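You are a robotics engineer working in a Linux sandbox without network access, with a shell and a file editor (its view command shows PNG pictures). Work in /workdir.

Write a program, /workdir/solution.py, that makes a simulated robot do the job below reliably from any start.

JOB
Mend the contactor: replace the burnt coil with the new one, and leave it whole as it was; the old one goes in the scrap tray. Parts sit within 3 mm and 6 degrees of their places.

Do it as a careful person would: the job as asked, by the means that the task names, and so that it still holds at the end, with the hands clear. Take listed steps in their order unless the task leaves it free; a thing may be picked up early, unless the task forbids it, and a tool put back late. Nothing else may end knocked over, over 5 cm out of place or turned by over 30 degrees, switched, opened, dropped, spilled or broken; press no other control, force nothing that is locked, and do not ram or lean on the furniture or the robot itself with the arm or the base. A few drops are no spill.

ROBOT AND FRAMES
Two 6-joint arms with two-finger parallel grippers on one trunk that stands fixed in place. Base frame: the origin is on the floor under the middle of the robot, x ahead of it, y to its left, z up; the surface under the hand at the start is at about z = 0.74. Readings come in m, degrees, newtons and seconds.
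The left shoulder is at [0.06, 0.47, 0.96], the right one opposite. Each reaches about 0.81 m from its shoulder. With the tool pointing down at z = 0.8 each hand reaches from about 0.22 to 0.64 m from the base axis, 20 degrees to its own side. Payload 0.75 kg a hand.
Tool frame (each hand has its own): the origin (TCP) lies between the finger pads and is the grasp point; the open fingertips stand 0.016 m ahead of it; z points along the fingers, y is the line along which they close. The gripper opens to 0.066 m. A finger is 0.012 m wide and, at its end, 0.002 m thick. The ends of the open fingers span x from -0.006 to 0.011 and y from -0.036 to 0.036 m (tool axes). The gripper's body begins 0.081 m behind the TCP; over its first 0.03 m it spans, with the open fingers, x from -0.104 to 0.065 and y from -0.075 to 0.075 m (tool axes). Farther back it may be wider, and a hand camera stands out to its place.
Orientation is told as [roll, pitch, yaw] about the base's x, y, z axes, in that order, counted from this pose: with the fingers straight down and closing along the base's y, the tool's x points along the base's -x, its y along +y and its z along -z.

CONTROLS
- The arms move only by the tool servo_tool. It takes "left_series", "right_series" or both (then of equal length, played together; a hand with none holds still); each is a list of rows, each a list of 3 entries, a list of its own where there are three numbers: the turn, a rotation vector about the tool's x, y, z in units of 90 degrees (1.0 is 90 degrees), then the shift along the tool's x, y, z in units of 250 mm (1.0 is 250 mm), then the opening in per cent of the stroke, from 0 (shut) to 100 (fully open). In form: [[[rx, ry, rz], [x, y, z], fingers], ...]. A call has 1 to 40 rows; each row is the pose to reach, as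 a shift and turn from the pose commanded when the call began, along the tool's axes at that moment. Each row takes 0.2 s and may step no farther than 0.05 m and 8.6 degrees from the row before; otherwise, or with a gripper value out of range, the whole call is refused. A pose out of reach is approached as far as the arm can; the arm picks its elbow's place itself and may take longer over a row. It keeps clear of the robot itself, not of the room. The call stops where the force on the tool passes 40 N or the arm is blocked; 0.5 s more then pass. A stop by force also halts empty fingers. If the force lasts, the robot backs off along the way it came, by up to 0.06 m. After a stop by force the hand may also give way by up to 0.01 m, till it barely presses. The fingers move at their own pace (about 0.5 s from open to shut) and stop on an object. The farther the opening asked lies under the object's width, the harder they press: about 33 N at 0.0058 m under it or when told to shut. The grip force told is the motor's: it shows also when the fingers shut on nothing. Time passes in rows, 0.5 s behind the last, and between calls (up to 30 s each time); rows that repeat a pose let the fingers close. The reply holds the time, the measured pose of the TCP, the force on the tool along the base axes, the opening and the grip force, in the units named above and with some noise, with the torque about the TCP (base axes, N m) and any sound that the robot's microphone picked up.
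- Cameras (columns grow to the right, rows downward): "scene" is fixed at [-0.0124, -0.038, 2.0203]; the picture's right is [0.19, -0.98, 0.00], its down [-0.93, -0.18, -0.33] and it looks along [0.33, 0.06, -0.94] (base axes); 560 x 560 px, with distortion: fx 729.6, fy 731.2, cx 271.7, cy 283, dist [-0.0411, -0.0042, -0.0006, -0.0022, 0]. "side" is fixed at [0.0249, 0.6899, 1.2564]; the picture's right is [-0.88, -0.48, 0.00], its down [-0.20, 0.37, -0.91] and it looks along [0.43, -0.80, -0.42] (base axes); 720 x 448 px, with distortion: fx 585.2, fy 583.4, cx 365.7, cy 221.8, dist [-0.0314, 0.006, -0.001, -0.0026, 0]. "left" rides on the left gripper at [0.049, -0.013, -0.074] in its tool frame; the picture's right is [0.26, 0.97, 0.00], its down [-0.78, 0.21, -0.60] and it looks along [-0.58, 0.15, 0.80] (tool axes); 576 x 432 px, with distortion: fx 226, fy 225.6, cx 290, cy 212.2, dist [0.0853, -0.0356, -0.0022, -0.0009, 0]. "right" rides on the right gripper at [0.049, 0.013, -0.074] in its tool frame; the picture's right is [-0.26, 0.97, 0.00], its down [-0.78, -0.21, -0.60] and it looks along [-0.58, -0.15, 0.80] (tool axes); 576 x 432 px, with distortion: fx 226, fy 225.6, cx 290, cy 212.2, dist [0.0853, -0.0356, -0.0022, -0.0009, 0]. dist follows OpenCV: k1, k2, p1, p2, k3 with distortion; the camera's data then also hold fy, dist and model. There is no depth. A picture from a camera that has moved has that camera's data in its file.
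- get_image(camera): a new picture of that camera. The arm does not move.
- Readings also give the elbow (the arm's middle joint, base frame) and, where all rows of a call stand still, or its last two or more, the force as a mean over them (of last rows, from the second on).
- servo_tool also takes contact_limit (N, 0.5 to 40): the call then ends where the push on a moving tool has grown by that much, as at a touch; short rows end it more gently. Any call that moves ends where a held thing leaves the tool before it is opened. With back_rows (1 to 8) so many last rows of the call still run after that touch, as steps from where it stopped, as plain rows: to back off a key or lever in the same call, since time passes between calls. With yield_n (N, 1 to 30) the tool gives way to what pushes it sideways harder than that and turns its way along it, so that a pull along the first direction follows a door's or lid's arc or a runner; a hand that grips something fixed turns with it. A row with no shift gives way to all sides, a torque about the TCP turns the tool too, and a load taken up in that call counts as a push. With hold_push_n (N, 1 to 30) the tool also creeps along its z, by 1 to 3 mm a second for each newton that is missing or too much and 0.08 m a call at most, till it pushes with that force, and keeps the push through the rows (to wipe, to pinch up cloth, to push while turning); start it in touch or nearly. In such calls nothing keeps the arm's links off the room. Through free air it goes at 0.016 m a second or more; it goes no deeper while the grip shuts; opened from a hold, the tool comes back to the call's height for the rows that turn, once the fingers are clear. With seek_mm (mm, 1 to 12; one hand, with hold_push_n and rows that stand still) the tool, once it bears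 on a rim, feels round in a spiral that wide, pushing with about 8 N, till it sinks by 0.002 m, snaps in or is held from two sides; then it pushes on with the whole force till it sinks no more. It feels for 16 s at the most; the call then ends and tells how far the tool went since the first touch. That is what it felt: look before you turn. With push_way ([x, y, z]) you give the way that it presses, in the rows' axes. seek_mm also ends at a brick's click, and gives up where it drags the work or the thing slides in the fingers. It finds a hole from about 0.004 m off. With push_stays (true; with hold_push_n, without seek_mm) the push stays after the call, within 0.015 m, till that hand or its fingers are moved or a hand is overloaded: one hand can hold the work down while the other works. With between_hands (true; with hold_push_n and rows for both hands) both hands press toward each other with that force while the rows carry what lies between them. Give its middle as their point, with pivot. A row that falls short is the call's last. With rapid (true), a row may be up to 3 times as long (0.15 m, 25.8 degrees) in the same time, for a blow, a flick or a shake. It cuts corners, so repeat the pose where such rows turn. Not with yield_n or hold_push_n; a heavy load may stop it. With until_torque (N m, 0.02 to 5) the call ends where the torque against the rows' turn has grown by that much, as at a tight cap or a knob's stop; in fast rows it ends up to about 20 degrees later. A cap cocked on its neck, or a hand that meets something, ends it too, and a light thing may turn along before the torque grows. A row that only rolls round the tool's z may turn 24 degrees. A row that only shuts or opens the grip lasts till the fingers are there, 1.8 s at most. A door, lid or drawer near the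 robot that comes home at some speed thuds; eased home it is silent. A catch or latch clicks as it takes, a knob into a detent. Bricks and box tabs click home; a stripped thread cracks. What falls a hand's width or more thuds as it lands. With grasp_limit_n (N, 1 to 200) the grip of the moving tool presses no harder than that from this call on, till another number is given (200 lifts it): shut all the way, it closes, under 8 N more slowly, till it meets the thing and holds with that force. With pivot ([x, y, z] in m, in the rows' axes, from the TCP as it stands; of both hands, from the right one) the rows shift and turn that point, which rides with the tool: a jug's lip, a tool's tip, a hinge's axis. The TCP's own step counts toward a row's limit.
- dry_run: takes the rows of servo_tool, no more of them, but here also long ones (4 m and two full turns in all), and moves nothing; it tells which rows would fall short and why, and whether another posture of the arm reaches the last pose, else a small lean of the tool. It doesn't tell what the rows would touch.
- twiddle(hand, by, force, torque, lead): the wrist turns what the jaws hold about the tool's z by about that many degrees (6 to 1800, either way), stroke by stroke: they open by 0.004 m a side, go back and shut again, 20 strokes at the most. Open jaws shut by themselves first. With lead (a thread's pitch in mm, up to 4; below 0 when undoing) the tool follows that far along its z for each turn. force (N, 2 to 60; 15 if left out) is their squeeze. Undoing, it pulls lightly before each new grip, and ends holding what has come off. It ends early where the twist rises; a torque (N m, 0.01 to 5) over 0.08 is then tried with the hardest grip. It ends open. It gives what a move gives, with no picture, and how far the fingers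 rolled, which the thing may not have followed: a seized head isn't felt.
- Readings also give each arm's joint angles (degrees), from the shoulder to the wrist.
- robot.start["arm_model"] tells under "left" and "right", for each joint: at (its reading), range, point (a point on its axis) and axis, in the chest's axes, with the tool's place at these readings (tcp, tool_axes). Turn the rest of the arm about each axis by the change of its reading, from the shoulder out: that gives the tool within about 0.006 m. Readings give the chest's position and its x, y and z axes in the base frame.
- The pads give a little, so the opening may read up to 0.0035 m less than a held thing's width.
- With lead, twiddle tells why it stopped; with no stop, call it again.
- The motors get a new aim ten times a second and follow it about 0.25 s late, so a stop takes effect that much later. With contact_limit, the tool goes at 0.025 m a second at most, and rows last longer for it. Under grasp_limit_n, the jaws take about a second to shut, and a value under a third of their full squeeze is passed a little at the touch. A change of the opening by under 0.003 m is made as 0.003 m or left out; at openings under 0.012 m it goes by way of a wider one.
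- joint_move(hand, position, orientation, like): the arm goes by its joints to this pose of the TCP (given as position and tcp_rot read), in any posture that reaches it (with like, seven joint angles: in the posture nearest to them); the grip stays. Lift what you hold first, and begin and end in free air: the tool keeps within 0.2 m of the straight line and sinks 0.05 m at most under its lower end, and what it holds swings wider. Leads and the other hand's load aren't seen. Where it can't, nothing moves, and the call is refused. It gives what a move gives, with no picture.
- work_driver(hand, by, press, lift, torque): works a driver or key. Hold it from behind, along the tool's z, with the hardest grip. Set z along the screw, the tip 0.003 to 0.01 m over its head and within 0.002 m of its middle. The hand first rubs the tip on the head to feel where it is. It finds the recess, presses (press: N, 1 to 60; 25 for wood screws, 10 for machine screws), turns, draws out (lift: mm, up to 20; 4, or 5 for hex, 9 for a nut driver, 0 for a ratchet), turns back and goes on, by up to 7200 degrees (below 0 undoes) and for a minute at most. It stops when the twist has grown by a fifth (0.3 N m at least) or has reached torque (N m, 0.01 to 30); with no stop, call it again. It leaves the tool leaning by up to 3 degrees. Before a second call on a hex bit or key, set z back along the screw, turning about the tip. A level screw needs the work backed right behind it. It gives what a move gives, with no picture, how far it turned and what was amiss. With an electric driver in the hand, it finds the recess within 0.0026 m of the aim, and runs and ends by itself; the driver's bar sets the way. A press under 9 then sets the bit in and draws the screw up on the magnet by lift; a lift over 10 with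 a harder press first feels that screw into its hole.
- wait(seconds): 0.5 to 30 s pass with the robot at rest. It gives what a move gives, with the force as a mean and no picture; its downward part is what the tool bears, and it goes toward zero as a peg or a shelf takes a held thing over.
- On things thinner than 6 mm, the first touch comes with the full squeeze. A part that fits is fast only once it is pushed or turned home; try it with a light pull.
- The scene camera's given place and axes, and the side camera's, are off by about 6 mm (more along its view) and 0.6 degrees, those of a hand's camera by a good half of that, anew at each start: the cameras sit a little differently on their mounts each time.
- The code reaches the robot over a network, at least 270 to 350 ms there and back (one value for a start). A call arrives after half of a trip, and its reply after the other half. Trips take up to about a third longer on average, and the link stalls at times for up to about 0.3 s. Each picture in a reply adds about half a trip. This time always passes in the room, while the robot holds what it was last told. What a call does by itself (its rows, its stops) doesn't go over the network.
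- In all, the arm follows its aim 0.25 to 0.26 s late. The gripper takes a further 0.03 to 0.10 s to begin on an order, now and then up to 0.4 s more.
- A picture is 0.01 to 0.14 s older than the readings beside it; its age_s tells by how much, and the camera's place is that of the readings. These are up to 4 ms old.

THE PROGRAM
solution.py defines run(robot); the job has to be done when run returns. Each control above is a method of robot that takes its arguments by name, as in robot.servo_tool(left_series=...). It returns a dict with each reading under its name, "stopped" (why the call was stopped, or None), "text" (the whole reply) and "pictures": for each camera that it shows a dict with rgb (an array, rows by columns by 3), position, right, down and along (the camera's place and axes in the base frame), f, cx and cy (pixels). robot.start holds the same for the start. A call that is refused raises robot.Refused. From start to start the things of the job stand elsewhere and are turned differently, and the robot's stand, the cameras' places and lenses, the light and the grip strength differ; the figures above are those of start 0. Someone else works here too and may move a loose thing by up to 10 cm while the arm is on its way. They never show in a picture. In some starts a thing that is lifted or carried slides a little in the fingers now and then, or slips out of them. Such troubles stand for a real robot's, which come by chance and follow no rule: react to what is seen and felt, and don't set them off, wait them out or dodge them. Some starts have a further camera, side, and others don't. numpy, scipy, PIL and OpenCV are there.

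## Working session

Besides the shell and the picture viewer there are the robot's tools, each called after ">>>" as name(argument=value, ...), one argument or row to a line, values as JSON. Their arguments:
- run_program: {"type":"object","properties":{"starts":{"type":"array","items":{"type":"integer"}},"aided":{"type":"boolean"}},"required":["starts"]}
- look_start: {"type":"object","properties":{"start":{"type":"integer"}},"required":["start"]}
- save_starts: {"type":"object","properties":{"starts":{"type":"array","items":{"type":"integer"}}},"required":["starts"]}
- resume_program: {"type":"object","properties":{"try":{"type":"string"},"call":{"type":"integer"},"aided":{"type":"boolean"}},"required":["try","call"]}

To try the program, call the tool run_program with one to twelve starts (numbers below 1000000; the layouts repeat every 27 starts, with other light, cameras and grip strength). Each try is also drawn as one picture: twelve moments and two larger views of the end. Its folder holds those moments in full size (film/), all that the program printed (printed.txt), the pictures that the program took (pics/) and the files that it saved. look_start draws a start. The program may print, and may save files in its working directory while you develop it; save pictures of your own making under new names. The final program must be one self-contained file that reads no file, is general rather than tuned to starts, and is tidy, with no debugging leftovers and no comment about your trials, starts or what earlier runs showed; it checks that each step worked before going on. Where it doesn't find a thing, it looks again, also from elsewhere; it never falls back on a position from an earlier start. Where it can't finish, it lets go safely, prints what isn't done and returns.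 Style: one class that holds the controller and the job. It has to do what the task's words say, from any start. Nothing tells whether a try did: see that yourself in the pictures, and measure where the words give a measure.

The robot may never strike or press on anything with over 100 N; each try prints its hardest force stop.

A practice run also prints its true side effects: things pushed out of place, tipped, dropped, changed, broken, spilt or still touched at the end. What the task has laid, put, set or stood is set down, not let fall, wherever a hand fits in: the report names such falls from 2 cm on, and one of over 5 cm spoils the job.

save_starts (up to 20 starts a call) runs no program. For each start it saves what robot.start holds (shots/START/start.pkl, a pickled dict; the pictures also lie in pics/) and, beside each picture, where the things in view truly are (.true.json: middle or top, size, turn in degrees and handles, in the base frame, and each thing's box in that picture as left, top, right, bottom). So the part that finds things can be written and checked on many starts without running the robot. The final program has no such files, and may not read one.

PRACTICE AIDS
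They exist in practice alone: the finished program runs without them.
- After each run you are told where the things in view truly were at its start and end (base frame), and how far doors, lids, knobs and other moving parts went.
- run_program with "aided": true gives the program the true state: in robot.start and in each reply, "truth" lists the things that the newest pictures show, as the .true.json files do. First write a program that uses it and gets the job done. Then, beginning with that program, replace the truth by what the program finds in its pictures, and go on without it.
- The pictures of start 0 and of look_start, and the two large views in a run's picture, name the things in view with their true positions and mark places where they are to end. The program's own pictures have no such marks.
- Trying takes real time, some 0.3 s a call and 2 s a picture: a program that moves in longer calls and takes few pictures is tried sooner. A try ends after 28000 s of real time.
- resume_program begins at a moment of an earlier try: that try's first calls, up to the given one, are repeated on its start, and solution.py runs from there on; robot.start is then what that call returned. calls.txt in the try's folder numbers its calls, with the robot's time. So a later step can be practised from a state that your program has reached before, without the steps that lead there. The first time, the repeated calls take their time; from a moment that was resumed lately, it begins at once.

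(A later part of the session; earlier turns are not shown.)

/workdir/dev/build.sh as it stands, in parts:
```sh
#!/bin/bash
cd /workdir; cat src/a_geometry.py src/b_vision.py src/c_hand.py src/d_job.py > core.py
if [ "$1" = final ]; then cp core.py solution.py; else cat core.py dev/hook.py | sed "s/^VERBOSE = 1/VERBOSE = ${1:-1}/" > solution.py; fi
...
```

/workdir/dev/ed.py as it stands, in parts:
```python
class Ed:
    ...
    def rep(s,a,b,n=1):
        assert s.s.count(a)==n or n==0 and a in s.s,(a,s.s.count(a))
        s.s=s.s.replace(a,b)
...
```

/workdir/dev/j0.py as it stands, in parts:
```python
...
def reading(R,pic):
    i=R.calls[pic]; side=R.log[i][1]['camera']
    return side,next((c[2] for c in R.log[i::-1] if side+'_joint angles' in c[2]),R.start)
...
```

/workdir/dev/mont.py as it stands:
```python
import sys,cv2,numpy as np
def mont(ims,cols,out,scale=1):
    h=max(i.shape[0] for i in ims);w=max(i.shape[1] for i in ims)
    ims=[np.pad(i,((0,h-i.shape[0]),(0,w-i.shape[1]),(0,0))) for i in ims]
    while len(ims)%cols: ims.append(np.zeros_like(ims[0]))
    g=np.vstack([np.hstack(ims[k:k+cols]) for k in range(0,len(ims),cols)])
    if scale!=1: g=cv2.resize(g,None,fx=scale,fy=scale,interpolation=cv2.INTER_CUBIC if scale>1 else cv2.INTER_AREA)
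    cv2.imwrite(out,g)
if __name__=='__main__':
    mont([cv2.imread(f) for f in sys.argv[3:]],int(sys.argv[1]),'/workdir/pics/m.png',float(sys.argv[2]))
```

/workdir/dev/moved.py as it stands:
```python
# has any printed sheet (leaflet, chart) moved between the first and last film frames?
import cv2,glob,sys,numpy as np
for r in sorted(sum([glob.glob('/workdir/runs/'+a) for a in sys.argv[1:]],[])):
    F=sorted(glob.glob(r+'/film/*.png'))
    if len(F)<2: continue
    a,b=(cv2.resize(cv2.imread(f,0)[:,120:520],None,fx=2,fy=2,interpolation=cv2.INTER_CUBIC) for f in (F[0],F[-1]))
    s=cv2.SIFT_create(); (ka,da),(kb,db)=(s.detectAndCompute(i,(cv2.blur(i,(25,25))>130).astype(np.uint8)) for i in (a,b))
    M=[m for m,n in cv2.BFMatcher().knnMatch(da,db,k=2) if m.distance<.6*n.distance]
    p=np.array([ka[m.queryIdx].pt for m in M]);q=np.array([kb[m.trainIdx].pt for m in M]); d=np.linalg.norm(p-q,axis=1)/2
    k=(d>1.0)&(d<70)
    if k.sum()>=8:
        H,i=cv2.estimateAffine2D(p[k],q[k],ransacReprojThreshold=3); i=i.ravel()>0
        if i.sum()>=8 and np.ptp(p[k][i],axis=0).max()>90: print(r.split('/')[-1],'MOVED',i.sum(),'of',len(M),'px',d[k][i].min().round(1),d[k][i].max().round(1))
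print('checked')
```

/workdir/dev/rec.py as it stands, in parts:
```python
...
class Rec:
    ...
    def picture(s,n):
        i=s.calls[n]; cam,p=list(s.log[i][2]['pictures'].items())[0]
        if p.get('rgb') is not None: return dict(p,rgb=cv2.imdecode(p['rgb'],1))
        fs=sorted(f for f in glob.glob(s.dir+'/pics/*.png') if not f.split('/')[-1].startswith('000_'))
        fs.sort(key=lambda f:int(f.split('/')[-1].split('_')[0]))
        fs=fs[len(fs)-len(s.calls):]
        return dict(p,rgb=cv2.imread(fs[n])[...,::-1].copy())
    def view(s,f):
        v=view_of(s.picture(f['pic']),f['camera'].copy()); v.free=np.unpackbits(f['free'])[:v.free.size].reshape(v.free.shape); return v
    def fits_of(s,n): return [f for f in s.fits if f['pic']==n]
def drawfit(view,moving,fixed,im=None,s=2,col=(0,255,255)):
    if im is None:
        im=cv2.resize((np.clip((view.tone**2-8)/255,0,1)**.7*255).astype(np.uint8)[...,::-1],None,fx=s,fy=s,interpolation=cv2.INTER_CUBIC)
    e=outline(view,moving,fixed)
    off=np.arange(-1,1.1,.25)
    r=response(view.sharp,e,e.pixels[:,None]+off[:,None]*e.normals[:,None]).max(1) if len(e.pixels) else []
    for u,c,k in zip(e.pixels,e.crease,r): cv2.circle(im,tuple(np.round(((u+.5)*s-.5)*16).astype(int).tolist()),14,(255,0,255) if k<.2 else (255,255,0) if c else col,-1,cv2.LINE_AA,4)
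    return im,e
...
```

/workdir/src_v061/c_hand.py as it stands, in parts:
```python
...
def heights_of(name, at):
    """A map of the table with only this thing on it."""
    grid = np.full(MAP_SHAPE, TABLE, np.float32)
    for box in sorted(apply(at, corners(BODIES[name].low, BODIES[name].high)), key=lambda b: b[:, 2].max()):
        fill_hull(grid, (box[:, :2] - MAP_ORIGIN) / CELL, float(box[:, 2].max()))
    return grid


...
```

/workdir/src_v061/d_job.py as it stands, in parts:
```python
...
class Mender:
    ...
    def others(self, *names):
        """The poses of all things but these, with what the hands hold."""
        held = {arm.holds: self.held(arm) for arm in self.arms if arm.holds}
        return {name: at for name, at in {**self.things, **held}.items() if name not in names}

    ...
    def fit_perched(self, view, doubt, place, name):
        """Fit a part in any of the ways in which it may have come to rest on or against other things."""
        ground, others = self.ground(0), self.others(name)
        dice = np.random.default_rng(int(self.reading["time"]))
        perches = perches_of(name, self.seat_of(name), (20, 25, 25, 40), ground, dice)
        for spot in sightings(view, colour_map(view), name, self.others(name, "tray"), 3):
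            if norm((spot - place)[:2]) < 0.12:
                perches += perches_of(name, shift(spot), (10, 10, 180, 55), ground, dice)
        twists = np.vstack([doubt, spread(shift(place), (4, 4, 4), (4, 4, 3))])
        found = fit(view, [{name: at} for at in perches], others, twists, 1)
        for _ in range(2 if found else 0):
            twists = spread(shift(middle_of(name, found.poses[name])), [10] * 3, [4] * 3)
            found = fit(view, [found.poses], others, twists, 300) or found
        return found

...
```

>>> run_program(
  starts=[246,247,248,249,250,251,252,253,254,255,256,257],
)

```text
start 246: the program ran to its end; ended at 386 s after 236 calls; force stops 0; side effects: none; picture: runs/062_start246/film.png
truly, at the start (base frame, m): new coil middle [0.299, -0.109, 0.755], turned -146.0 degrees; arc cover middle [0.35, -0.005, 0.809], turned -90.0 degrees; burnt coil middle [0.35, -0.005, 0.767], turned -90.0 degrees; scrap tray top [0.355, -0.22, 0.744], turned -90.0 degrees; scrap tray middle [0.355, -0.22, 0.755], turned -90.0 degrees; black plug middle [0.315, -0.433, 0.746], turned -90.0 degrees; blue plug middle [0.275, -0.421, 0.746], turned -90.0 degrees; wiring chart middle [0.649, -0.52, 0.873], turned -90.0 degrees; brown plug middle [0.235, -0.421, 0.746], turned -90.0 degrees; leaflet middle [0.572, -0.047, 0.873], turned -79.0 degrees; green plug middle [0.195, -0.433, 0.746], turned -90.0 degrees
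truly, at the end (base frame, m): new coil middle [0.351, -0.004, 0.767], turned -90.0 degrees; arc cover middle [0.35, -0.005, 0.809], turned -90.0 degrees; burnt coil middle [0.354, -0.219, 0.759], turned -135.0 degrees; scrap tray top [0.355, -0.22, 0.744], turned -90.0 degrees; black plug middle [0.315, -0.433, 0.746], turned -90.0 degrees; blue plug middle [0.275, -0.421, 0.746], turned -90.0 degrees; brown plug middle [0.235, -0.421, 0.746], turned -90.0 degrees; green plug middle [0.195, -0.433, 0.746], turned -90.0 degrees; grey plug middle [0.155, -0.445, 0.746], turned -90.0 degrees; scrap tray middle [0.355, -0.22, 0.755], turned -90.0 degrees; wiring chart middle [0.649, -0.52, 0.873], turned -90.0 degrees
  t=376 call 232 HEARD snap STOP None F=[-5.8, 10.8, 16.6] w=0.0
END t 385.8 calls 236 pics 42 cpu 50

start 247: the program ran to its end; ended at 418 s after 252 calls; force stops 0; side effects: none; picture: runs/062_start247/film.png
truly, at the start (base frame, m): new coil middle [0.329, 0.031, 0.755], turned 119.0 degrees; arc cover middle [0.45, 0.095, 0.809], turned -90.0 degrees; burnt coil middle [0.45, 0.095, 0.767], turned -90.0 degrees; scrap tray top [0.455, -0.12, 0.744], turned -90.0 degrees; scrap tray middle [0.455, -0.12, 0.755], turned -90.0 degrees; leaflet middle [0.654, 0.085, 0.873], turned -92.0 degrees; brown plug middle [0.335, -0.321, 0.746], turned -90.0 degrees; blue plug middle [0.375, -0.321, 0.746], turned -90.0 degrees; green plug middle [0.295, -0.333, 0.746], turned -90.0 degrees; black plug middle [0.415, -0.333, 0.746], turned -90.0 degrees; grey plug middle [0.255, -0.345, 0.746], turned -90.0 degrees
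truly, at the end (base frame, m): new coil middle [0.45, 0.095, 0.767], turned -90.0 degrees; arc cover middle [0.45, 0.095, 0.809], turned -90.0 degrees; burnt coil middle [0.454, -0.119, 0.759], turned -134.0 degrees; scrap tray top [0.455, -0.12, 0.744], turned -90.0 degrees; grey plug middle [0.255, -0.345, 0.746], turned -90.0 degrees; green plug middle [0.295, -0.333, 0.746], turned -90.0 degrees; brown plug middle [0.335, -0.321, 0.746], turned -90.0 degrees; blue plug middle [0.375, -0.321, 0.746], turned -90.0 degrees; black plug middle [0.415, -0.333, 0.746], turned -90.0 degrees; scrap tray middle [0.455, -0.12, 0.755], turned -90.0 degrees
  t=408 call 248 HEARD snap STOP None F=[4.7, -1.7, 24.4] w=0.0
END t 417.5 calls 252 pics 46 cpu 56

start 248: the program ran to its end; ended at 412 s after 249 calls; force stops 0; side effects: none; picture: runs/062_start248/film.png
truly, at the start (base frame, m): new coil middle [0.353, 0.118, 0.755], turned -172.0 degrees; arc cover middle [0.45, 0.045, 0.809], turned -90.0 degrees; burnt coil middle [0.45, 0.045, 0.767], turned -90.0 degrees; scrap tray top [0.455, -0.17, 0.744], turned -90.0 degrees; scrap tray middle [0.455, -0.17, 0.755], turned -90.0 degrees; brown plug middle [0.335, -0.371, 0.746], turned -90.0 degrees; blue plug middle [0.375, -0.371, 0.746], turned -90.0 degrees; green plug middle [0.295, -0.383, 0.746], turned -90.0 degrees; black plug middle [0.415, -0.383, 0.746], turned -90.0 degrees; grey plug middle [0.255, -0.395, 0.746], turned -90.0 degrees
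truly, at the end (base frame, m): new coil middle [0.451, 0.044, 0.767], turned -90.0 degrees; arc cover middle [0.45, 0.045, 0.809], turned -90.0 degrees; burnt coil middle [0.455, -0.17, 0.759], turned 135.0 degrees; scrap tray top [0.456, -0.17, 0.744], turned -90.0 degrees; green plug middle [0.295, -0.383, 0.746], turned -90.0 degrees; brown plug middle [0.335, -0.371, 0.746], turned -90.0 degrees; grey plug middle [0.255, -0.395, 0.746], turned -90.0 degrees; blue plug middle [0.375, -0.371, 0.746], turned -90.0 degrees; black plug middle [0.415, -0.383, 0.746], turned -90.0 degrees; scrap tray middle [0.456, -0.17, 0.755], turned -90.0 degrees; wiring chart middle [0.749, -0.47, 0.873], turned -90.0 degrees
  t=402 call 245 HEARD snap STOP None F=[0.6, 1.9, 22.1] w=0.0
END t 411.7 calls 249 pics 46 cpu 56

start 249: the program ran to its end; ended at 435 s after 274 calls; force stops 0; side effects: none; picture: runs/062_start249/film.png
truly, at the start (base frame, m): new coil middle [0.476, 0.073, 0.755], turned 66.0 degrees; arc cover middle [0.35, 0.045, 0.809], turned -90.0 degrees; burnt coil middle [0.35, 0.045, 0.767], turned -90.0 degrees; scrap tray top [0.355, -0.17, 0.744], turned -90.0 degrees; scrap tray middle [0.355, -0.17, 0.755], turned -90.0 degrees; black plug middle [0.315, -0.383, 0.746], turned -90.0 degrees; blue plug middle [0.275, -0.371, 0.746], turned -90.0 degrees; leaflet middle [0.63, -0.017, 0.873], turned -92.0 degrees; brown plug middle [0.235, -0.371, 0.746], turned -90.0 degrees; green plug middle [0.195, -0.383, 0.746], turned -90.0 degrees; wiring chart middle [0.649, -0.47, 0.873], turned -90.0 degrees
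truly, at the end (base frame, m): new coil middle [0.351, 0.045, 0.767], turned -90.0 degrees; arc cover middle [0.35, 0.045, 0.809], turned -90.0 degrees; burnt coil middle [0.356, -0.167, 0.759], turned -105.0 degrees; scrap tray top [0.355, -0.17, 0.744], turned -90.0 degrees; black plug middle [0.315, -0.383, 0.746], turned -90.0 degrees; blue plug middle [0.275, -0.371, 0.746], turned -90.0 degrees; brown plug middle [0.235, -0.371, 0.746], turned -90.0 degrees; green plug middle [0.195, -0.383, 0.746], turned -90.0 degrees; wiring chart middle [0.649, -0.47, 0.873], turned -90.0 degrees; scrap tray middle [0.355, -0.17, 0.755], turned -90.0 degrees
Trouble: the cover is not where it was expected.
  t=426 call 270 HEARD snap STOP None F=[-5.3, 5.5, 21.7] w=0.0
END t 435.2 calls 274 pics 52 cpu 71

start 250: the program ran to its end; ended at 546 s after 312 calls; force stops 0; side effects: none; picture: runs/062_start250/film.png
truly, at the start (base frame, m): new coil middle [0.491, 0.188, 0.755], turned 89.0 degrees; arc cover middle [0.4, 0.145, 0.809], turned -90.0 degrees; burnt coil middle [0.4, 0.145, 0.767], turned -90.0 degrees; scrap tray top [0.405, -0.07, 0.744], turned -90.0 degrees; scrap tray middle [0.405, -0.07, 0.755], turned -90.0 degrees; blue plug middle [0.325, -0.271, 0.746], turned -90.0 degrees; brown plug middle [0.285, -0.271, 0.746], turned -90.0 degrees; black plug middle [0.365, -0.283, 0.746], turned -90.0 degrees; green plug middle [0.245, -0.283, 0.746], turned -90.0 degrees; grey plug middle [0.205, -0.295, 0.746], turned -90.0 degrees; leaflet middle [0.676, 0.123, 0.873], turned -103.0 degrees
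truly, at the end (base frame, m): new coil middle [0.401, 0.145, 0.767], turned -90.0 degrees; arc cover middle [0.4, 0.145, 0.809], turned -90.0 degrees; burnt coil middle [0.405, -0.071, 0.759], turned -135.0 degrees; scrap tray top [0.405, -0.069, 0.744], turned -90.0 degrees; black plug middle [0.365, -0.283, 0.746], turned -90.0 degrees; blue plug middle [0.325, -0.271, 0.746], turned -90.0 degrees; brown plug middle [0.285, -0.271, 0.746], turned -90.0 degrees; green plug middle [0.245, -0.283, 0.746], turned -90.0 degrees; grey plug middle [0.205, -0.295, 0.746], turned -90.0 degrees; wiring chart middle [0.699, -0.37, 0.873], turned -90.0 degrees
Trouble: the armature is not where it was expected.
  t=537 call 308 HEARD snap STOP None F=[6.3, -3.6, 25.0] w=0.0
END t 545.5 calls 312 pics 63 cpu 98

start 251: the program ran to its end; ended at 390 s after 242 calls; force stops 0; side effects: none; picture: runs/062_start251/film.png
truly, at the start (base frame, m): new coil middle [0.314, -0.069, 0.755], turned 100.0 degrees; arc cover middle [0.4, 0.045, 0.809], turned -90.0 degrees; burnt coil middle [0.4, 0.045, 0.767], turned -90.0 degrees; scrap tray top [0.405, -0.17, 0.744], turned -90.0 degrees; scrap tray middle [0.405, -0.17, 0.755], turned -90.0 degrees; blue plug middle [0.325, -0.371, 0.746], turned -90.0 degrees; brown plug middle [0.285, -0.371, 0.746], turned -90.0 degrees; black plug middle [0.365, -0.383, 0.746], turned -90.0 degrees; green plug middle [0.245, -0.383, 0.746], turned -90.0 degrees; grey plug middle [0.205, -0.395, 0.746], turned -90.0 degrees; leaflet middle [0.717, 0.089, 0.873], turned -89.0 degrees
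truly, at the end (base frame, m): new coil middle [0.399, 0.045, 0.767], turned -90.0 degrees; arc cover middle [0.4, 0.045, 0.809], turned -90.0 degrees; burnt coil middle [0.403, -0.169, 0.759], turned -180.0 degrees; scrap tray top [0.405, -0.17, 0.744], turned -90.0 degrees; black plug middle [0.365, -0.383, 0.746], turned -90.0 degrees; blue plug middle [0.325, -0.371, 0.746], turned -90.0 degrees; brown plug middle [0.285, -0.371, 0.746], turned -90.0 degrees; green plug middle [0.245, -0.383, 0.746], turned -90.0 degrees; grey plug middle [0.205, -0.395, 0.746], turned -90.0 degrees; scrap tray middle [0.405, -0.17, 0.755], turned -90.0 degrees; wiring chart middle [0.699, -0.47, 0.873], turned -90.0 degrees
  t=380 call 238 HEARD snap STOP None F=[1.1, 3.4, 20.5] w=0.0
END t 389.6 calls 242 pics 45 cpu 53

start 252: the program ran to its end; ended at 418 s after 268 calls; force stops 0; side effects: none; picture: runs/062_start252/film.png
truly, at the start (base frame, m): new coil middle [0.291, -0.033, 0.755], turned -134.0 degrees; arc cover middle [0.45, 0.095, 0.809], turned -90.0 degrees; burnt coil middle [0.45, 0.095, 0.767], turned -90.0 degrees; scrap tray top [0.319, -0.144, 0.744], turned -1.0 degrees; scrap tray middle [0.319, -0.144, 0.755], turned -1.0 degrees; brown plug middle [0.335, -0.321, 0.746], turned -90.0 degrees; green plug middle [0.295, -0.333, 0.746], turned -90.0 degrees; blue plug middle [0.375, -0.321, 0.746], turned -90.0 degrees; grey plug middle [0.255, -0.345, 0.746], turned -90.0 degrees; black plug middle [0.415, -0.333, 0.746], turned -90.0 degrees; leaflet middle [0.643, 0.019, 0.873], turned -90.0 degrees
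truly, at the end (base frame, m): new coil middle [0.451, 0.095, 0.767], turned -90.0 degrees; arc cover middle [0.45, 0.095, 0.809], turned -90.0 degrees; burnt coil middle [0.318, -0.145, 0.759], turned -122.0 degrees; scrap tray top [0.319, -0.144, 0.744], turned -1.0 degrees; green plug middle [0.295, -0.333, 0.746], turned -90.0 degrees; grey plug middle [0.255, -0.345, 0.746], turned -90.0 degrees; brown plug middle [0.335, -0.321, 0.746], turned -90.0 degrees; blue plug middle [0.375, -0.321, 0.746], turned -90.0 degrees; black plug middle [0.415, -0.333, 0.746], turned -90.0 degrees; scrap tray middle [0.319, -0.144, 0.755], turned -1.0 degrees; wiring chart middle [0.749, -0.42, 0.873], turned -90.0 degrees
  t=408 call 264 HEARD snap STOP None F=[0.1, 1.0, 23.4] w=0.0
END t 417.5 calls 268 pics 47 cpu 53

start 253: the program ran to its end; ended at 605 s after 388 calls; force stops 0; side effects: none; picture: runs/062_start253/film.png
truly, at the start (base frame, m): new coil middle [0.329, 0.025, 0.755], turned 70.0 degrees; arc cover middle [0.5, 0.145, 0.809], turned -90.0 degrees; burnt coil middle [0.5, 0.145, 0.767], turned -90.0 degrees; scrap tray top [0.487, 0.009, 0.744], turned -84.0 degrees; scrap tray middle [0.487, 0.009, 0.755], turned -84.0 degrees; brown plug middle [0.385, -0.271, 0.746], turned -90.0 degrees; blue plug middle [0.425, -0.271, 0.746], turned -90.0 degrees; green plug middle [0.345, -0.283, 0.746], turned -90.0 degrees; grey plug middle [0.305, -0.295, 0.746], turned -90.0 degrees; black plug middle [0.465, -0.283, 0.746], turned -90.0 degrees
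truly, at the end (base frame, m): new coil middle [0.501, 0.145, 0.767], turned -90.0 degrees; arc cover middle [0.5, 0.145, 0.809], turned -90.0 degrees; burnt coil middle [0.486, 0.006, 0.759], turned -39.0 degrees; scrap tray top [0.487, 0.009, 0.744], turned -84.0 degrees; grey plug middle [0.305, -0.295, 0.746], turned -90.0 degrees; green plug middle [0.345, -0.283, 0.746], turned -90.0 degrees; brown plug middle [0.385, -0.271, 0.746], turned -90.0 degrees; blue plug middle [0.425, -0.271, 0.746], turned -90.0 degrees; black plug middle [0.465, -0.283, 0.746], turned -90.0 degrees
Trouble: the carrier does not go in.
  t=596 call 384 HEARD snap STOP None F=[-7.8, 7.5, 19.2] w=0.0
END t 604.7 calls 388 pics 61 cpu 68

start 254: the program ran to its end; ended at 534 s after 299 calls; force stops 0; side effects: none; picture: runs/062_start254/film.png
truly, at the start (base frame, m): new coil middle [0.322, -0.048, 0.755], turned 125.0 degrees; arc cover middle [0.5, 0.095, 0.809], turned -90.0 degrees; burnt coil middle [0.5, 0.095, 0.767], turned -90.0 degrees; scrap tray top [0.493, -0.067, 0.744], turned -106.0 degrees; scrap tray middle [0.493, -0.067, 0.755], turned -106.0 degrees; brown plug middle [0.385, -0.321, 0.746], turned -90.0 degrees; green plug middle [0.345, -0.333, 0.746], turned -90.0 degrees; grey plug middle [0.305, -0.345, 0.746], turned -90.0 degrees; blue plug middle [0.425, -0.321, 0.746], turned -90.0 degrees
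truly, at the end (base frame, m): new coil middle [0.5, 0.095, 0.767], turned -90.0 degrees; arc cover middle [0.5, 0.095, 0.809], turned -90.0 degrees; burnt coil middle [0.493, -0.067, 0.759], turned -47.0 degrees; scrap tray top [0.493, -0.067, 0.744], turned -106.0 degrees; grey plug middle [0.305, -0.345, 0.746], turned -90.0 degrees; green plug middle [0.345, -0.333, 0.746], turned -90.0 degrees; brown plug middle [0.385, -0.321, 0.746], turned -90.0 degrees; blue plug middle [0.425, -0.321, 0.746], turned -90.0 degrees; black plug middle [0.465, -0.333, 0.746], turned -90.0 degrees
Trouble: the carrier is not where it was expected.
  t=523 call 295 HEARD snap STOP None F=[9.9, -3.5, 27.6] w=0.0
END t 533.9 calls 299 pics 54 cpu 83

start 255: the program ran to its end; ended at 458 s after 276 calls; force stops 0; side effects: none; picture: runs/062_start255/film.png
truly, at the start (base frame, m): new coil middle [0.332, -0.021, 0.755], turned 150.0 degrees; arc cover middle [0.45, 0.195, 0.809], turned -90.0 degrees; burnt coil middle [0.45, 0.195, 0.767], turned -90.0 degrees; scrap tray top [0.325, 0.156, 0.744], turned 11.0 degrees; scrap tray middle [0.325, 0.156, 0.755], turned 11.0 degrees; brown plug middle [0.335, -0.221, 0.746], turned -90.0 degrees; blue plug middle [0.375, -0.221, 0.746], turned -90.0 degrees; green plug middle [0.295, -0.233, 0.746], turned -90.0 degrees; black plug middle [0.415, -0.233, 0.746], turned -90.0 degrees; leaflet middle [0.632, 0.168, 0.873], turned -85.0 degrees; grey plug middle [0.255, -0.245, 0.746], turned -90.0 degrees
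truly, at the end (base frame, m): new coil middle [0.451, 0.194, 0.767], turned -90.0 degrees; arc cover middle [0.45, 0.195, 0.809], turned -90.0 degrees; burnt coil middle [0.324, 0.156, 0.759], turned -49.0 degrees; scrap tray top [0.325, 0.156, 0.744], turned 11.0 degrees; grey plug middle [0.255, -0.245, 0.746], turned -90.0 degrees; green plug middle [0.295, -0.233, 0.746], turned -90.0 degrees; brown plug middle [0.335, -0.221, 0.746], turned -90.0 degrees; black plug middle [0.415, -0.233, 0.746], turned -90.0 degrees; blue plug middle [0.375, -0.221, 0.746], turned -90.0 degrees; scrap tray middle [0.325, 0.156, 0.755], turned 11.0 degrees; leaflet middle [0.632, 0.168, 0.873], turned -85.0 degrees
Trouble: the armature is not where it was expected.
Trouble: the armature is wedged askew in the fingers.
  t=447 call 272 HEARD snap STOP None F=[-1.0, -2.4, 23.3] w=0.0
END t 457.8 calls 276 pics 53 cpu 77

start 256: the program ran to its end; ended at 500 s after 294 calls; force stops 0; side effects: none; picture: runs/062_start256/film.png
truly, at the start (base frame, m): new coil middle [0.414, 0.008, 0.755], turned 75.0 degrees; arc cover middle [0.55, 0.195, 0.809], turned -90.0 degrees; burnt coil middle [0.55, 0.195, 0.767], turned -90.0 degrees; scrap tray top [0.542, 0.047, 0.744], turned 68.0 degrees; scrap tray middle [0.542, 0.047, 0.755], turned 68.0 degrees; brown plug middle [0.435, -0.221, 0.746], turned -90.0 degrees; green plug middle [0.395, -0.233, 0.746], turned -90.0 degrees; grey plug middle [0.355, -0.245, 0.746], turned -90.0 degrees; blue plug middle [0.475, -0.221, 0.746], turned -90.0 degrees; black plug middle [0.515, -0.233, 0.746], turned -90.0 degrees; leaflet middle [0.783, 0.144, 0.873], turned -79.0 degrees
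truly, at the end (base frame, m): new coil middle [0.55, 0.195, 0.767], turned -90.0 degrees; arc cover middle [0.55, 0.195, 0.809], turned -90.0 degrees; burnt coil middle [0.542, 0.043, 0.759], turned -21.0 degrees; scrap tray top [0.542, 0.047, 0.744], turned 68.0 degrees; grey plug middle [0.355, -0.245, 0.746], turned -90.0 degrees; green plug middle [0.395, -0.233, 0.746], turned -90.0 degrees; brown plug middle [0.435, -0.221, 0.746], turned -90.0 degrees; blue plug middle [0.475, -0.221, 0.746], turned -90.0 degrees; black plug middle [0.515, -0.233, 0.746], turned -90.0 degrees
Trouble: the new coil is not where it was expected.
  t=492 call 290 HEARD snap STOP None F=[9.0, -1.2, 24.0] w=0.0
END t 500.1 calls 294 pics 52 cpu 88

start 257: the program ran to its end; ended at 747 s after 323 calls; force stops 0; side effects: none; picture: runs/062_start257/film.png
truly, at the start (base frame, m): new coil middle [0.324, -0.018, 0.755], turned 28.0 degrees; arc cover middle [0.45, 0.145, 0.809], turned -90.0 degrees; burnt coil middle [0.45, 0.145, 0.767], turned -90.0 degrees; scrap tray top [0.455, -0.07, 0.744], turned -90.0 degrees; scrap tray middle [0.455, -0.07, 0.755], turned -90.0 degrees; brown plug middle [0.335, -0.271, 0.746], turned -90.0 degrees; blue plug middle [0.375, -0.271, 0.746], turned -90.0 degrees; green plug middle [0.295, -0.283, 0.746], turned -90.0 degrees; black plug middle [0.415, -0.283, 0.746], turned -90.0 degrees; grey plug middle [0.255, -0.295, 0.746], turned -90.0 degrees; leaflet middle [0.684, 0.131, 0.873], turned -95.0 degrees
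truly, at the end (base frame, m): new coil middle [0.451, 0.144, 0.767], turned -90.0 degrees; arc cover middle [0.45, 0.145, 0.809], turned -90.0 degrees; burnt coil middle [0.455, -0.071, 0.759], turned 135.0 degrees; scrap tray top [0.455, -0.07, 0.744], turned -90.0 degrees; green plug middle [0.295, -0.283, 0.746], turned -90.0 degrees; grey plug middle [0.255, -0.295, 0.746], turned -90.0 degrees; brown plug middle [0.335, -0.271, 0.746], turned -90.0 degrees; blue plug middle [0.375, -0.271, 0.746], turned -90.0 degrees; black plug middle [0.415, -0.283, 0.746], turned -90.0 degrees
Trouble: the burnt coil is not where it was expected.
Trouble: the burnt coil is not where it was expected.
  t=737 call 319 HEARD snap STOP None F=[4.7, -6.7, 22.9] w=0.0
END t 746.9 calls 323 pics 66 cpu 263
```

```bash
cd /workdir; python3 dev/moved.py '062*'; for s in 257 253 255; do echo == $s; grep -v '^     mv\|^   fit\|mount' runs/062_start$s/log.txt | grep -B8 -A12 Trouble | cut -c1-210 | head -48; done
```

```text
checked
== 257
  t=98 descend touch=False e=[-0.72  0.5  -0.85] F=[-4.8, 2.1, 5.2]
  t=104 grip 19.4 F=[10.6, -9.5, 7.2] skew=[0.07 0.   0.04] off=[ 4.39 -1.72  1.44] bias=[ 0.17 -0.02 -0.05  0.04  0.36 -0.09]
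  t=114 descend touch=True e=[ 2.45 -0.46 23.41] F=[-7.4, 2.5, 11.4]
t=120 call 68 p13 PLAN burnt coil->tray left via=aside up=[0. 0. 1.]>[0. 0. 1.] from [454.5  149.58 780.84] lean 30 span 0.452 roll 95 to [281.77 -93.4  768.84] lean 30 span 0.529 roll 67
  t=138 descend touch=False e=[-0.73 -0.45 -0.38] F=[-6.8, 3.2, 5.8]
  t=140 grip 47.5 F=[-1.4, 2.7, 5.6] skew=[0.08 0.03 0.09] off=[ 3.99 -2.79  4.04] bias=[ 0.45  0.14  0.23 -0.03 -0.19  0.17]
  t=151 descend touch=True e=[ 0.45 -1.31 25.07] F=[-4.2, 8.5, 11.3]
t=157 call 92 p17 PLAN burnt coil->tray right via=tray up=[-0.  0.  1.]>[0. 0. 1.] from [282.2  -96.05 769.29] lean -10 span 0.468 roll -13 to [458.28 -81.48 773.29] lean -10 span 0.527 roll 144
Trouble: the burnt coil is not where it was expected.
  t=183 p18 SEARCH burnt coil 0.55/55 [561.92 464.94] up=[0. 0. 1.]; 0.37/78 [522.53 464.88] up=[0. 0. 1.]; 0.34/147 [206.16 238.84] up=[0. 0. 1.];
  t=188 p19 SEARCH burnt coil
  t=210 p20 SEARCH burnt coil 0.57/273 [ 284.54 -181.  ] up=[0. 0. 1.]; 0.38/117 [ 186.89 -100.14] up=[ 0. -1.  0.]; 0.36/119 [ 188.64 -102.03] up=[1. 0. 0.];
  t=230 p21 SEARCH burnt coil 0.35/229 [522.13 456.95] up=[-1.  0.  0.];
  t=248 p22 SEARCH burnt coil 0.69/73 [ 286.89 -175.43] up=[0. 0. 1.]; 0.36/132 [190.82 324.73] up=[0. 1. 0.]; 0.37/167 [190.87 311.16] up=[ 0. -1.  0.];
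  t=267 p23 PERCH burnt coil [ 280.8  -101.46  756.  ] 0.62
  t=300 p24 SEARCH tray 0.53/161 [ 450.81 -104.77] up=[0. 0. 1.]; 0.40/124 [ 533.13 -105.62] up=[0. 0. 1.];
  t=300 p24 SEARCH new coil 0.77/136 [325.02 -22.07] up=[0. 0. 1.]; 0.32/143 [322.72 -21.22] up=[0. 0. 1.];
  t=300 p24 SEARCH cover 0.97/32 [ 691.17 -219.04] up=[0. 0. 1.]; 0.46/198 [297.36 139.38] up=[0. 0. 1.];
  t=300 p24 SEARCH carrier 0.76/106 [339.08 280.48] up=[0. 0. 1.]; 0.42/261 [ 273.11 -170.56] up=[0. 0. 1.];
  t=300 p24 SEARCH armature 0.75/100 [207.31  58.71] up=[0. 0. 1.]; 0.81/74 [209.98  34.63] up=[0. 0. 1.]; 0.65/57 [ 697.11 -179.08] up=[0. 0. 1.];
  t=300 NEIGHBOURS {}
t=300 call 116 p25 PLAN burnt coil->tray right via=tray up=[-0.1  0.   1. ]>[0. 0. 1.] from [209.25 -98.67 885.84] lean 8 span 0.409 roll 81 to [458.15 -77.67 774.03] lean 15 span 0.507 roll 5
Trouble: the burnt coil is not where it was expected.
  t=321 p26 SEARCH burnt coil 0.54/54 [561.61 464.96] up=[0. 0. 1.]; 0.38/77 [524.4  464.89] up=[0. 0. 1.]; 0.35/146 [206.12 235.45] up=[0. 0. 1.];
  t=327 p27 SEARCH burnt coil
  t=348 p28 SEARCH burnt coil 0.48/214 [ 283.45 -173.4 ] up=[ 0. -1.  0.]; 0.16/47 [621.54 460.46] up=[0. 0. 1.]; 0.27/183 [181.36 -89.89] up=[ 0. -1.  0.];
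  t=365 p29 SEARCH burnt coil 0.35/229 [523.08 456.98] up=[-1.  0.  0.];
  t=381 p30 SEARCH burnt coil 0.74/76 [ 287.2  -175.42] up=[0. 0. 1.]; 0.38/163 [191.7  305.28] up=[-1.  0.  0.]; 0.37/161 [191.71 305.46] up=[-1.  0.  0.];
  t=432 p32 SEARCH burnt coil 0.87/350 [ 286.1  -181.85] up=[0. 0. 1.]; 0.76/330 [ 286.08 -181.88] up=[0. 0. 1.]; 0.23/220 [ 250.44 -171.75] up=[1. 0. 0.];
  t=432 p32 PERCH burnt coil [209.87 -98.64 871.64] 0.87
  t=446 p33 SEARCH tray 0.63/265 [449.57 -80.28] up=[0. 0. 1.]; 0.27/126 [ 519.11 -144.61] up=[0. 0. 1.];
  t=446 p33 SEARCH new coil 0.78/138 [325.62 -23.09] up=[0. 0. 1.]; 0.42/124 [324.04 -25.9 ] up=[0. 0. 1.];
  t=446 p33 SEARCH cover 0.43/103 [ 472.52 -348.73] up=[0. 0. 1.]; 0.23/410 [ 258.42 -111.58] up=[0. 0. 1.];
  t=446 p33 SEARCH carrier 0.24/147 [ 273.63 -178.14] up=[0. 0. 1.]; 0.26/386 [ 351.06 -283.07] up=[0. 0. 1.]; 0.25/386 [ 350.91 -282.94] up=[0. 0. 1.];
  t=446 p33 SEARCH armature 0.54/152 [ 259.75 -155.49] up=[0. 0. 1.]; 0.57/121 [ 348.57 -155.88] up=[0. 0. 1.]; 0.55/128 [ 358.47 -155.62] up=[0. 0. 1.];
== 253
  t=356 sunk False [ 2.43 -1.95  7.37] [0.11 0.19 0.07]
  t=358 p39 grip moved [ 0.79  0.04 -0.42] [0.03 5.53 0.09]
  t=367 p40 entered [ 2.35 -1.75 10.89] [-1.13 -0.61  0.43]
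  t=374 descend touch=True e=[ 1.15 -1.15 18.49] F=[-6.2, 3.2, 8.5]
  t=380 descend touch=True e=[ 1.68 -1.91 18.09] F=[1.6, -3.2, 11.6]
  t=387 descend touch=True e=[ 1.32 -1.97 17.78] F=[-8.0, 3.0, 11.7]
  t=393 descend touch=True e=[ 0.95 -2.83 17.36] F=[-7.5, 2.3, 9.8]
  t=393 sunk False [ 0.99 -3.01  9.39] [-0.44 -0.01  0.26]
Trouble: the carrier does not go in.
  t=410 descend touch=True e=[ 2.54 -0.57 25.76] F=[-6.9, 2.2, 12.7]
t=418 call 267 p44 PLAN carrier->seat left via=seat up=[0. 0. 1.]>[0. 0. 1.] from [560.24 299.12 764.16] lean 10 span 0.494 roll -6 to [502.17 156.74 817.16] lean 10 span 0.526 roll 62
  t=427 descend touch=False e=[-0.51  0.95 -0.81] F=[-15.6, 5.4, 5.5]
  t=432 grip 31.4 F=[-5.2, 2.1, 3.6] skew=[-0.37  0.79  0.19] off=[ 5.55 15.66  2.85] bias=[ 1.72 -0.17  0.19 -5.78  0.31 -1.46]
  t=444 p48 entered [ 0.26 -0.99 10.05] [-0.56  0.02 -0.29]
  t=451 descend touch=True e=[ 1.74 -1.88 17.65] F=[-8.0, 3.8, 10.8]
  t=457 descend touch=True e=[ 1.18 -3.05 16.05] F=[-8.0, 1.7, 9.2]
  t=464 descend touch=True e=[ 1.42 -3.73 15.39] F=[-12.9, 5.6, 12.9]
  t=471 descend touch=True e=[ 1.72 -2.47 12.1 ] F=[-1.3, -2.1, 15.6]
  t=471 sunk False [ 1.73 -2.33  4.09] [ 0.31 -0.02 -0.35]
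  t=474 p49 grip moved [ 1.07  0.03 -0.47] [0.1  8.6  0.09]
  t=488 p51 entered [ 0.64  0.58 10.27] [-0.06 -0.04 -0.24]
== 255
t=158 call 95 p17 PLAN new coil->seat left via=seat up=[0. 0. 1.]>[0. 0. 1.] from [329.57 -13.79 770.03] lean 15 span 0.510 roll -41 to [451.09 200.26 782.03] lean 15 span 0.507 roll -136
  t=172 descend touch=False e=[ 0.98 -1.62  1.61] F=[-1.8, 1.9, 5.0]
  t=178 grip 47.4 F=[5.6, -10.0, -2.0] skew=[-0.53 -0.11 -0.02] off=[-5.6   8.86  0.06] bias=[ 0.58 -0.06 -0.05 -1.76 -1.59 -0.05]
  t=195 p21 entered [-0.74  0.79 29.85] [0.66 0.19 0.04]
  t=205 descend touch=True e=[ 0.97 -0.37  8.51] F=[-9.8, 8.4, 15.0]
  t=205 sunk True [ 0.88 -0.21  0.52] [0.32 0.19 0.01]
  t=212 SEATED? new coil [ 0.57 -0.37  0.12] [0.01 0.   0.16]
t=212 call 130 p23 PLAN armature->seat left via=seat up=[0. 0. 1.]>[0. 0. 1.] from [381.48 417.28 764.  ] lean -0 span 0.326 roll 79 to [451.09 200.   810.1 ] lean -0 span 0.478 roll 55
Trouble: the armature is not where it was expected.
  t=232 p24 SEARCH armature 0.78/99 [352.28 356.81] up=[0. 0. 1.]; 0.70/35 [333.39 340.72] up=[0. 0. 1.]; 0.44/97 [529.04 343.96] up=[0. 0. 1.];
  t=236 p25 SEARCH armature 0.75/184 [352.12 359.27] up=[0. 0. 1.]; 0.42/86 [333.16 335.08] up=[-1.  0.  0.]; 0.61/32 [321.55 362.6 ] up=[-1.  0.  0.];
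  t=244 p26 SEARCH armature 0.79/245 [351.52 359.28] up=[0. 0. 1.]; 0.78/244 [351.52 359.19] up=[0. 0. 1.]; 0.47/253 [351.45 330.06] up=[0. 0. 1.];
  t=252 p27 SEARCH tray 0.28/100 [354.31 190.64] up=[0. 0. 1.]; 0.32/245 [300.04 195.97] up=[0. 0. 1.];
  t=252 p27 SEARCH cover 0.97/449 [297.16 346.94] up=[0. 0. 1.]; 0.94/449 [297.16 346.83] up=[0. 0. 1.]; 0.92/449 [297.24 346.55] up=[0. 0. 1.];
  t=252 p27 SEARCH carrier 0.68/219 [441.54 365.2 ] up=[0. 0. 1.]; 0.40/186 [442.54 386.65] up=[0. 0. 1.]; 0.39/215 [441.9  343.79] up=[0. 0. 1.];
  t=252 p27 SEARCH burnt coil 0.14/191 [342.33 206.56] up=[0. 0. 1.]; 0.15/250 [332.54 205.34] up=[0. 0. 1.];
  t=252 NEIGHBOURS {}
t=252 call 144 p28 PLAN armature->seat left via=seat up=[0. 0. 1.]>[0. 0. 1.] from [357.29 356.73 766.19] lean -0 span 0.370 roll 76 to [456.88 199.98 812.29] lean -0 span 0.529 roll 61
  t=277 descend touch=True e=[-0.74  0.74 22.58] F=[-3.4, 2.9, 17.1]
  t=281 descend touch=False e=[ 1.38 -0.26  1.22] F=[-3.2, 1.8, -5.7]
  t=284 grip 21.3 F=[-3.1, 2.2, 8.8] skew=[ 0.68 -0.82 -0.06] off=[-5.    9.79  1.66] bias=[ 0.37 -0.04  0.01 -1.86 -1.78 -0.22]
Trouble: the armature is wedged askew in the fingers.
  t=287 p30 grip moved [ 0.13  2.6  -1.13] [-0.01  0.23  0.68]
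  t=294 p31 grip moved [-0.22  0.6   1.36] [-0.03 -0.54 -0.86]
  t=300 descend touch=True e=[ 0.57 -1.45 24.59] F=[-13.0, 16.4, 12.9]
t=308 call 177 p33 PLAN armature->seat left via=seat up=[-0. -0.  1.]>[0. 0. 1.] from [398.35  33.09 763.77] lean 20 span 0.514 roll -72 to [451.12 206.31 809.87] lean 20 span 0.439 roll 80
  t=318 descend touch=False e=[ 0.37 -0.83  0.69] F=[-5.6, 7.9, 5.3]
  t=322 grip 19.5 F=[-4.6, 4.6, 4.2] skew=[-0.54 -0.02  0.02] off=[-3.62 10.2   1.19] bias=[ 0.37 -0.04  0.01 -1.86 -1.78 -0.22]
  t=340 p38 entered [-0.46 -0.82  8.57] [-1.17  1.31  0.22]
  t=343 descend touch=True e=[0.49 0.29 8.12] F=[-9.8, 7.9, 12.1]
  t=343 sunk True [0.2  0.3  0.12] [ 0.03  0.74 -0.14]
  t=349 SEATED? armature [0.63 0.18 0.05] [-0.01 -0.   -0.12]
t=349 call 205 p40 PLAN carrier->seat left via=seat up=[-0. -0.  1.]>[0. 0. 1.] from [441.13 358.11 764.  ] lean 0 span 0.397 roll 73 to [451.09 200.   817.  ] lean -0 span 0.479 roll 55
  t=362 descend touch=False e=[0.81 0.82 0.6 ] F=[0.5, 1.0, 4.9]
```

```bash
cd /workdir; python3 - <<'EOF'
exec(open('/workdir/dev/rec.py').read())
R=Rec('062_start257'); ims=[]
for n in (18,20,23):
    im=R.picture(n)['rgb'][...,::-1].copy()
    fs=[f for f in R.fits_of(n) if f['found'] and 'burnt coil' in f['found']['poses']]
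    f=fs[-1] if n==23 else max(fs,key=lambda f:f['found']['score'])
    v=R.view(f); im,_=drawfit(v,f['found']['poses'],f['fixed'],s=2)
    ims.append(cv2.resize(im,(int(im.shape[1]*600/im.shape[0]),600),interpolation=cv2.INTER_AREA))
cv2.imwrite('/workdir/pics/m.png',np.hstack(ims))
EOF
```

```text
(no output)
```

View /workdir/pics/m.png

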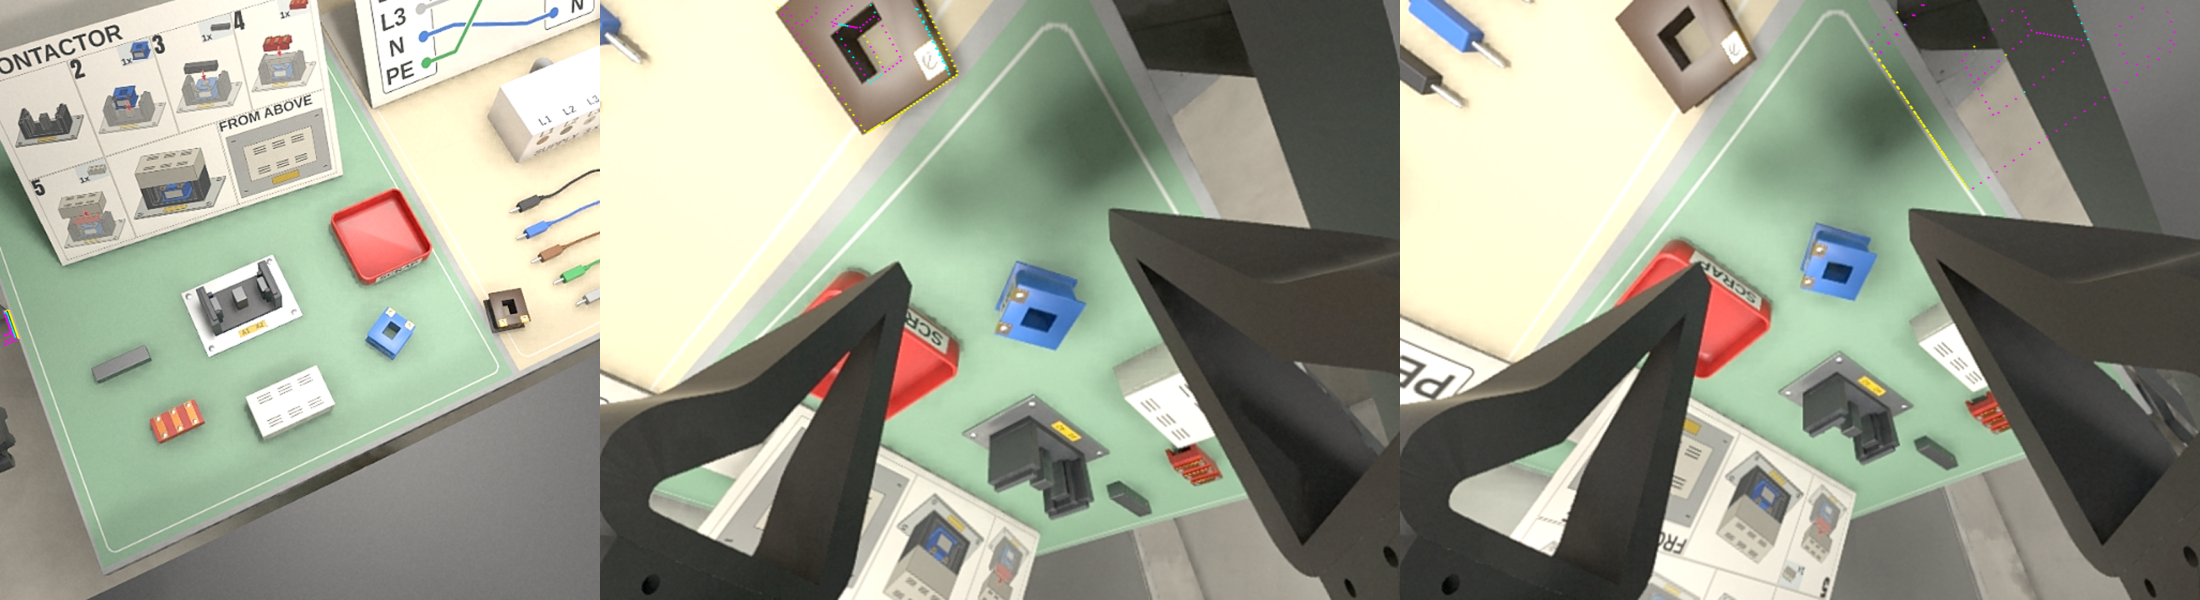

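```bash
cd /workdir; python3 - <<'EOF'
exec(open('/workdir/dev/ed.py').read())
with Ed('src/d_job.py') as e:
    e.rep("""        ground, others = self.ground(0), self.others(name)
        dice = np.random.default_rng(int(self.reading["time"]))
""","""        others, dice = self.others(name), np.random.default_rng(int(self.reading["time"]))
        ground = np.max([heights_of(other, at) for other, at in others.items()], 0)
""")
EOF
dev/build.sh 2; sed -n 1,98p src/a_geometry.py
```

```text
1647 core.py
"""Mend a contactor: open it, swap its burnt coil for the new one and close it again.

Every thing is known as a set of coloured boxes. The scene camera finds the things, and the hand
cameras fit their edges to a fraction of a millimetre for each grasp and each insertion.
Lengths are in metres and angles in radians, except in the tables of shapes (millimetres).
"""
from contextlib import suppress
from operator import itemgetter
from types import SimpleNamespace

import cv2
import numpy as np
from scipy.spatial.transform import Rotation

MM, DEG = 0.001, np.pi / 180
TABLE = 0.74
UP = np.array([0.0, 0.0, 1.0])


# ---------------------------------------------------------------- poses (4 x 4, or stacks of them)

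def pose(rotvec=(0, 0, 0), position=(0, 0, 0)):
    rotvec, position = np.broadcast_arrays(np.array(rotvec, float), np.array(position, float))
    out = np.zeros(rotvec.shape[:-1] + (4, 4))
    turns = Rotation.from_rotvec(rotvec.reshape(-1, 3).copy()).as_matrix()
    out[..., :3, :3] = turns.reshape(rotvec.shape + (3,))
    out[..., :3, 3], out[..., 3, 3] = position, 1
    return out


def turn(axis, angle):
    return pose(np.multiply.outer(angle, np.eye(3)["xyz".index(axis)]))


def shift(position):
    return pose(position=position)


def raised(at, height, way=UP):
    return shift(np.multiply.outer(height, way)) @ at


def about(point, rotvec):
    """A turn about an axis through the point."""
    return pose(rotvec, point) @ shift(-np.asarray(point))


def inverse(at):
    return np.linalg.inv(at)


def apply(at, points):
    return points @ np.swapaxes(at[..., :3, :3], -1, -2) + at[..., None, :3, 3]


def rotvec_of(at):
    return Rotation.from_matrix(at[..., :3, :3]).as_rotvec()


def angle_between(a, b):
    return np.linalg.norm(rotvec_of(inverse(a) @ b), axis=-1)


def norm(vectors):
    return np.linalg.norm(vectors, axis=-1)


# ---------------------------------------------------------------- the things

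COLOURS = dict(mat=(135, 175, 135), shade=(62, 90, 62), steel=(205, 200, 200), pale=(190, 182, 168),
               dark=(62, 60, 60), iron=(105, 102, 100), red=(175, 48, 38), copper=(150, 92, 40),
               brass=(210, 168, 72), brown=(84, 58, 42), blue=(58, 105, 185), beige=(235, 212, 170),
               pink=(250, 135, 120), azure=(135, 165, 235))
TONES = {name: np.sqrt(np.array(rgb, np.float32) + 8) for name, rgb in COLOURS.items()}


def boxes(colour, x, y, z):
    """Boxes mirrored about x = 0 and y = 0; a span is a half width, or (inner, outer)."""
    def spans(span):
        return [(-span, span)] if np.isscalar(span) else [span, (-span[1], -span[0])]
    return [(colour, sx, sy, z) for sx in spans(x) for sy in spans(y)]


def body(parts, colours, symmetry, pinch=0.0, seat=0.0, rim=0.0, crisp=None):
    """A thing made of boxes, with points along its edges and marks on top of its brass parts.

    A box of two colours is shiny: its level faces show the first, and its flanks mirror the second.
    colours are those by which it is spotted, symmetry the number of its like turns about z, pinch
    the height of the fingertips on it, seat the height of its foot in the contactor and rim the
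    height at which its foot would land if it missed its guides. Of a rounded thing, crisp picks
    the points at which an edge shows.
    """
    spans = np.array([part[1:] for part in parts], float)
    low, high, coats = spans[..., 0], spans[..., 1], [part[0] for part in parts]
    paint = np.array([-1] + [coats.index(coat) for coat in coats])

    def paint_at(points):
        inside = ((points[:, None] > low) & (points[:, None] < high)).all(2)
```

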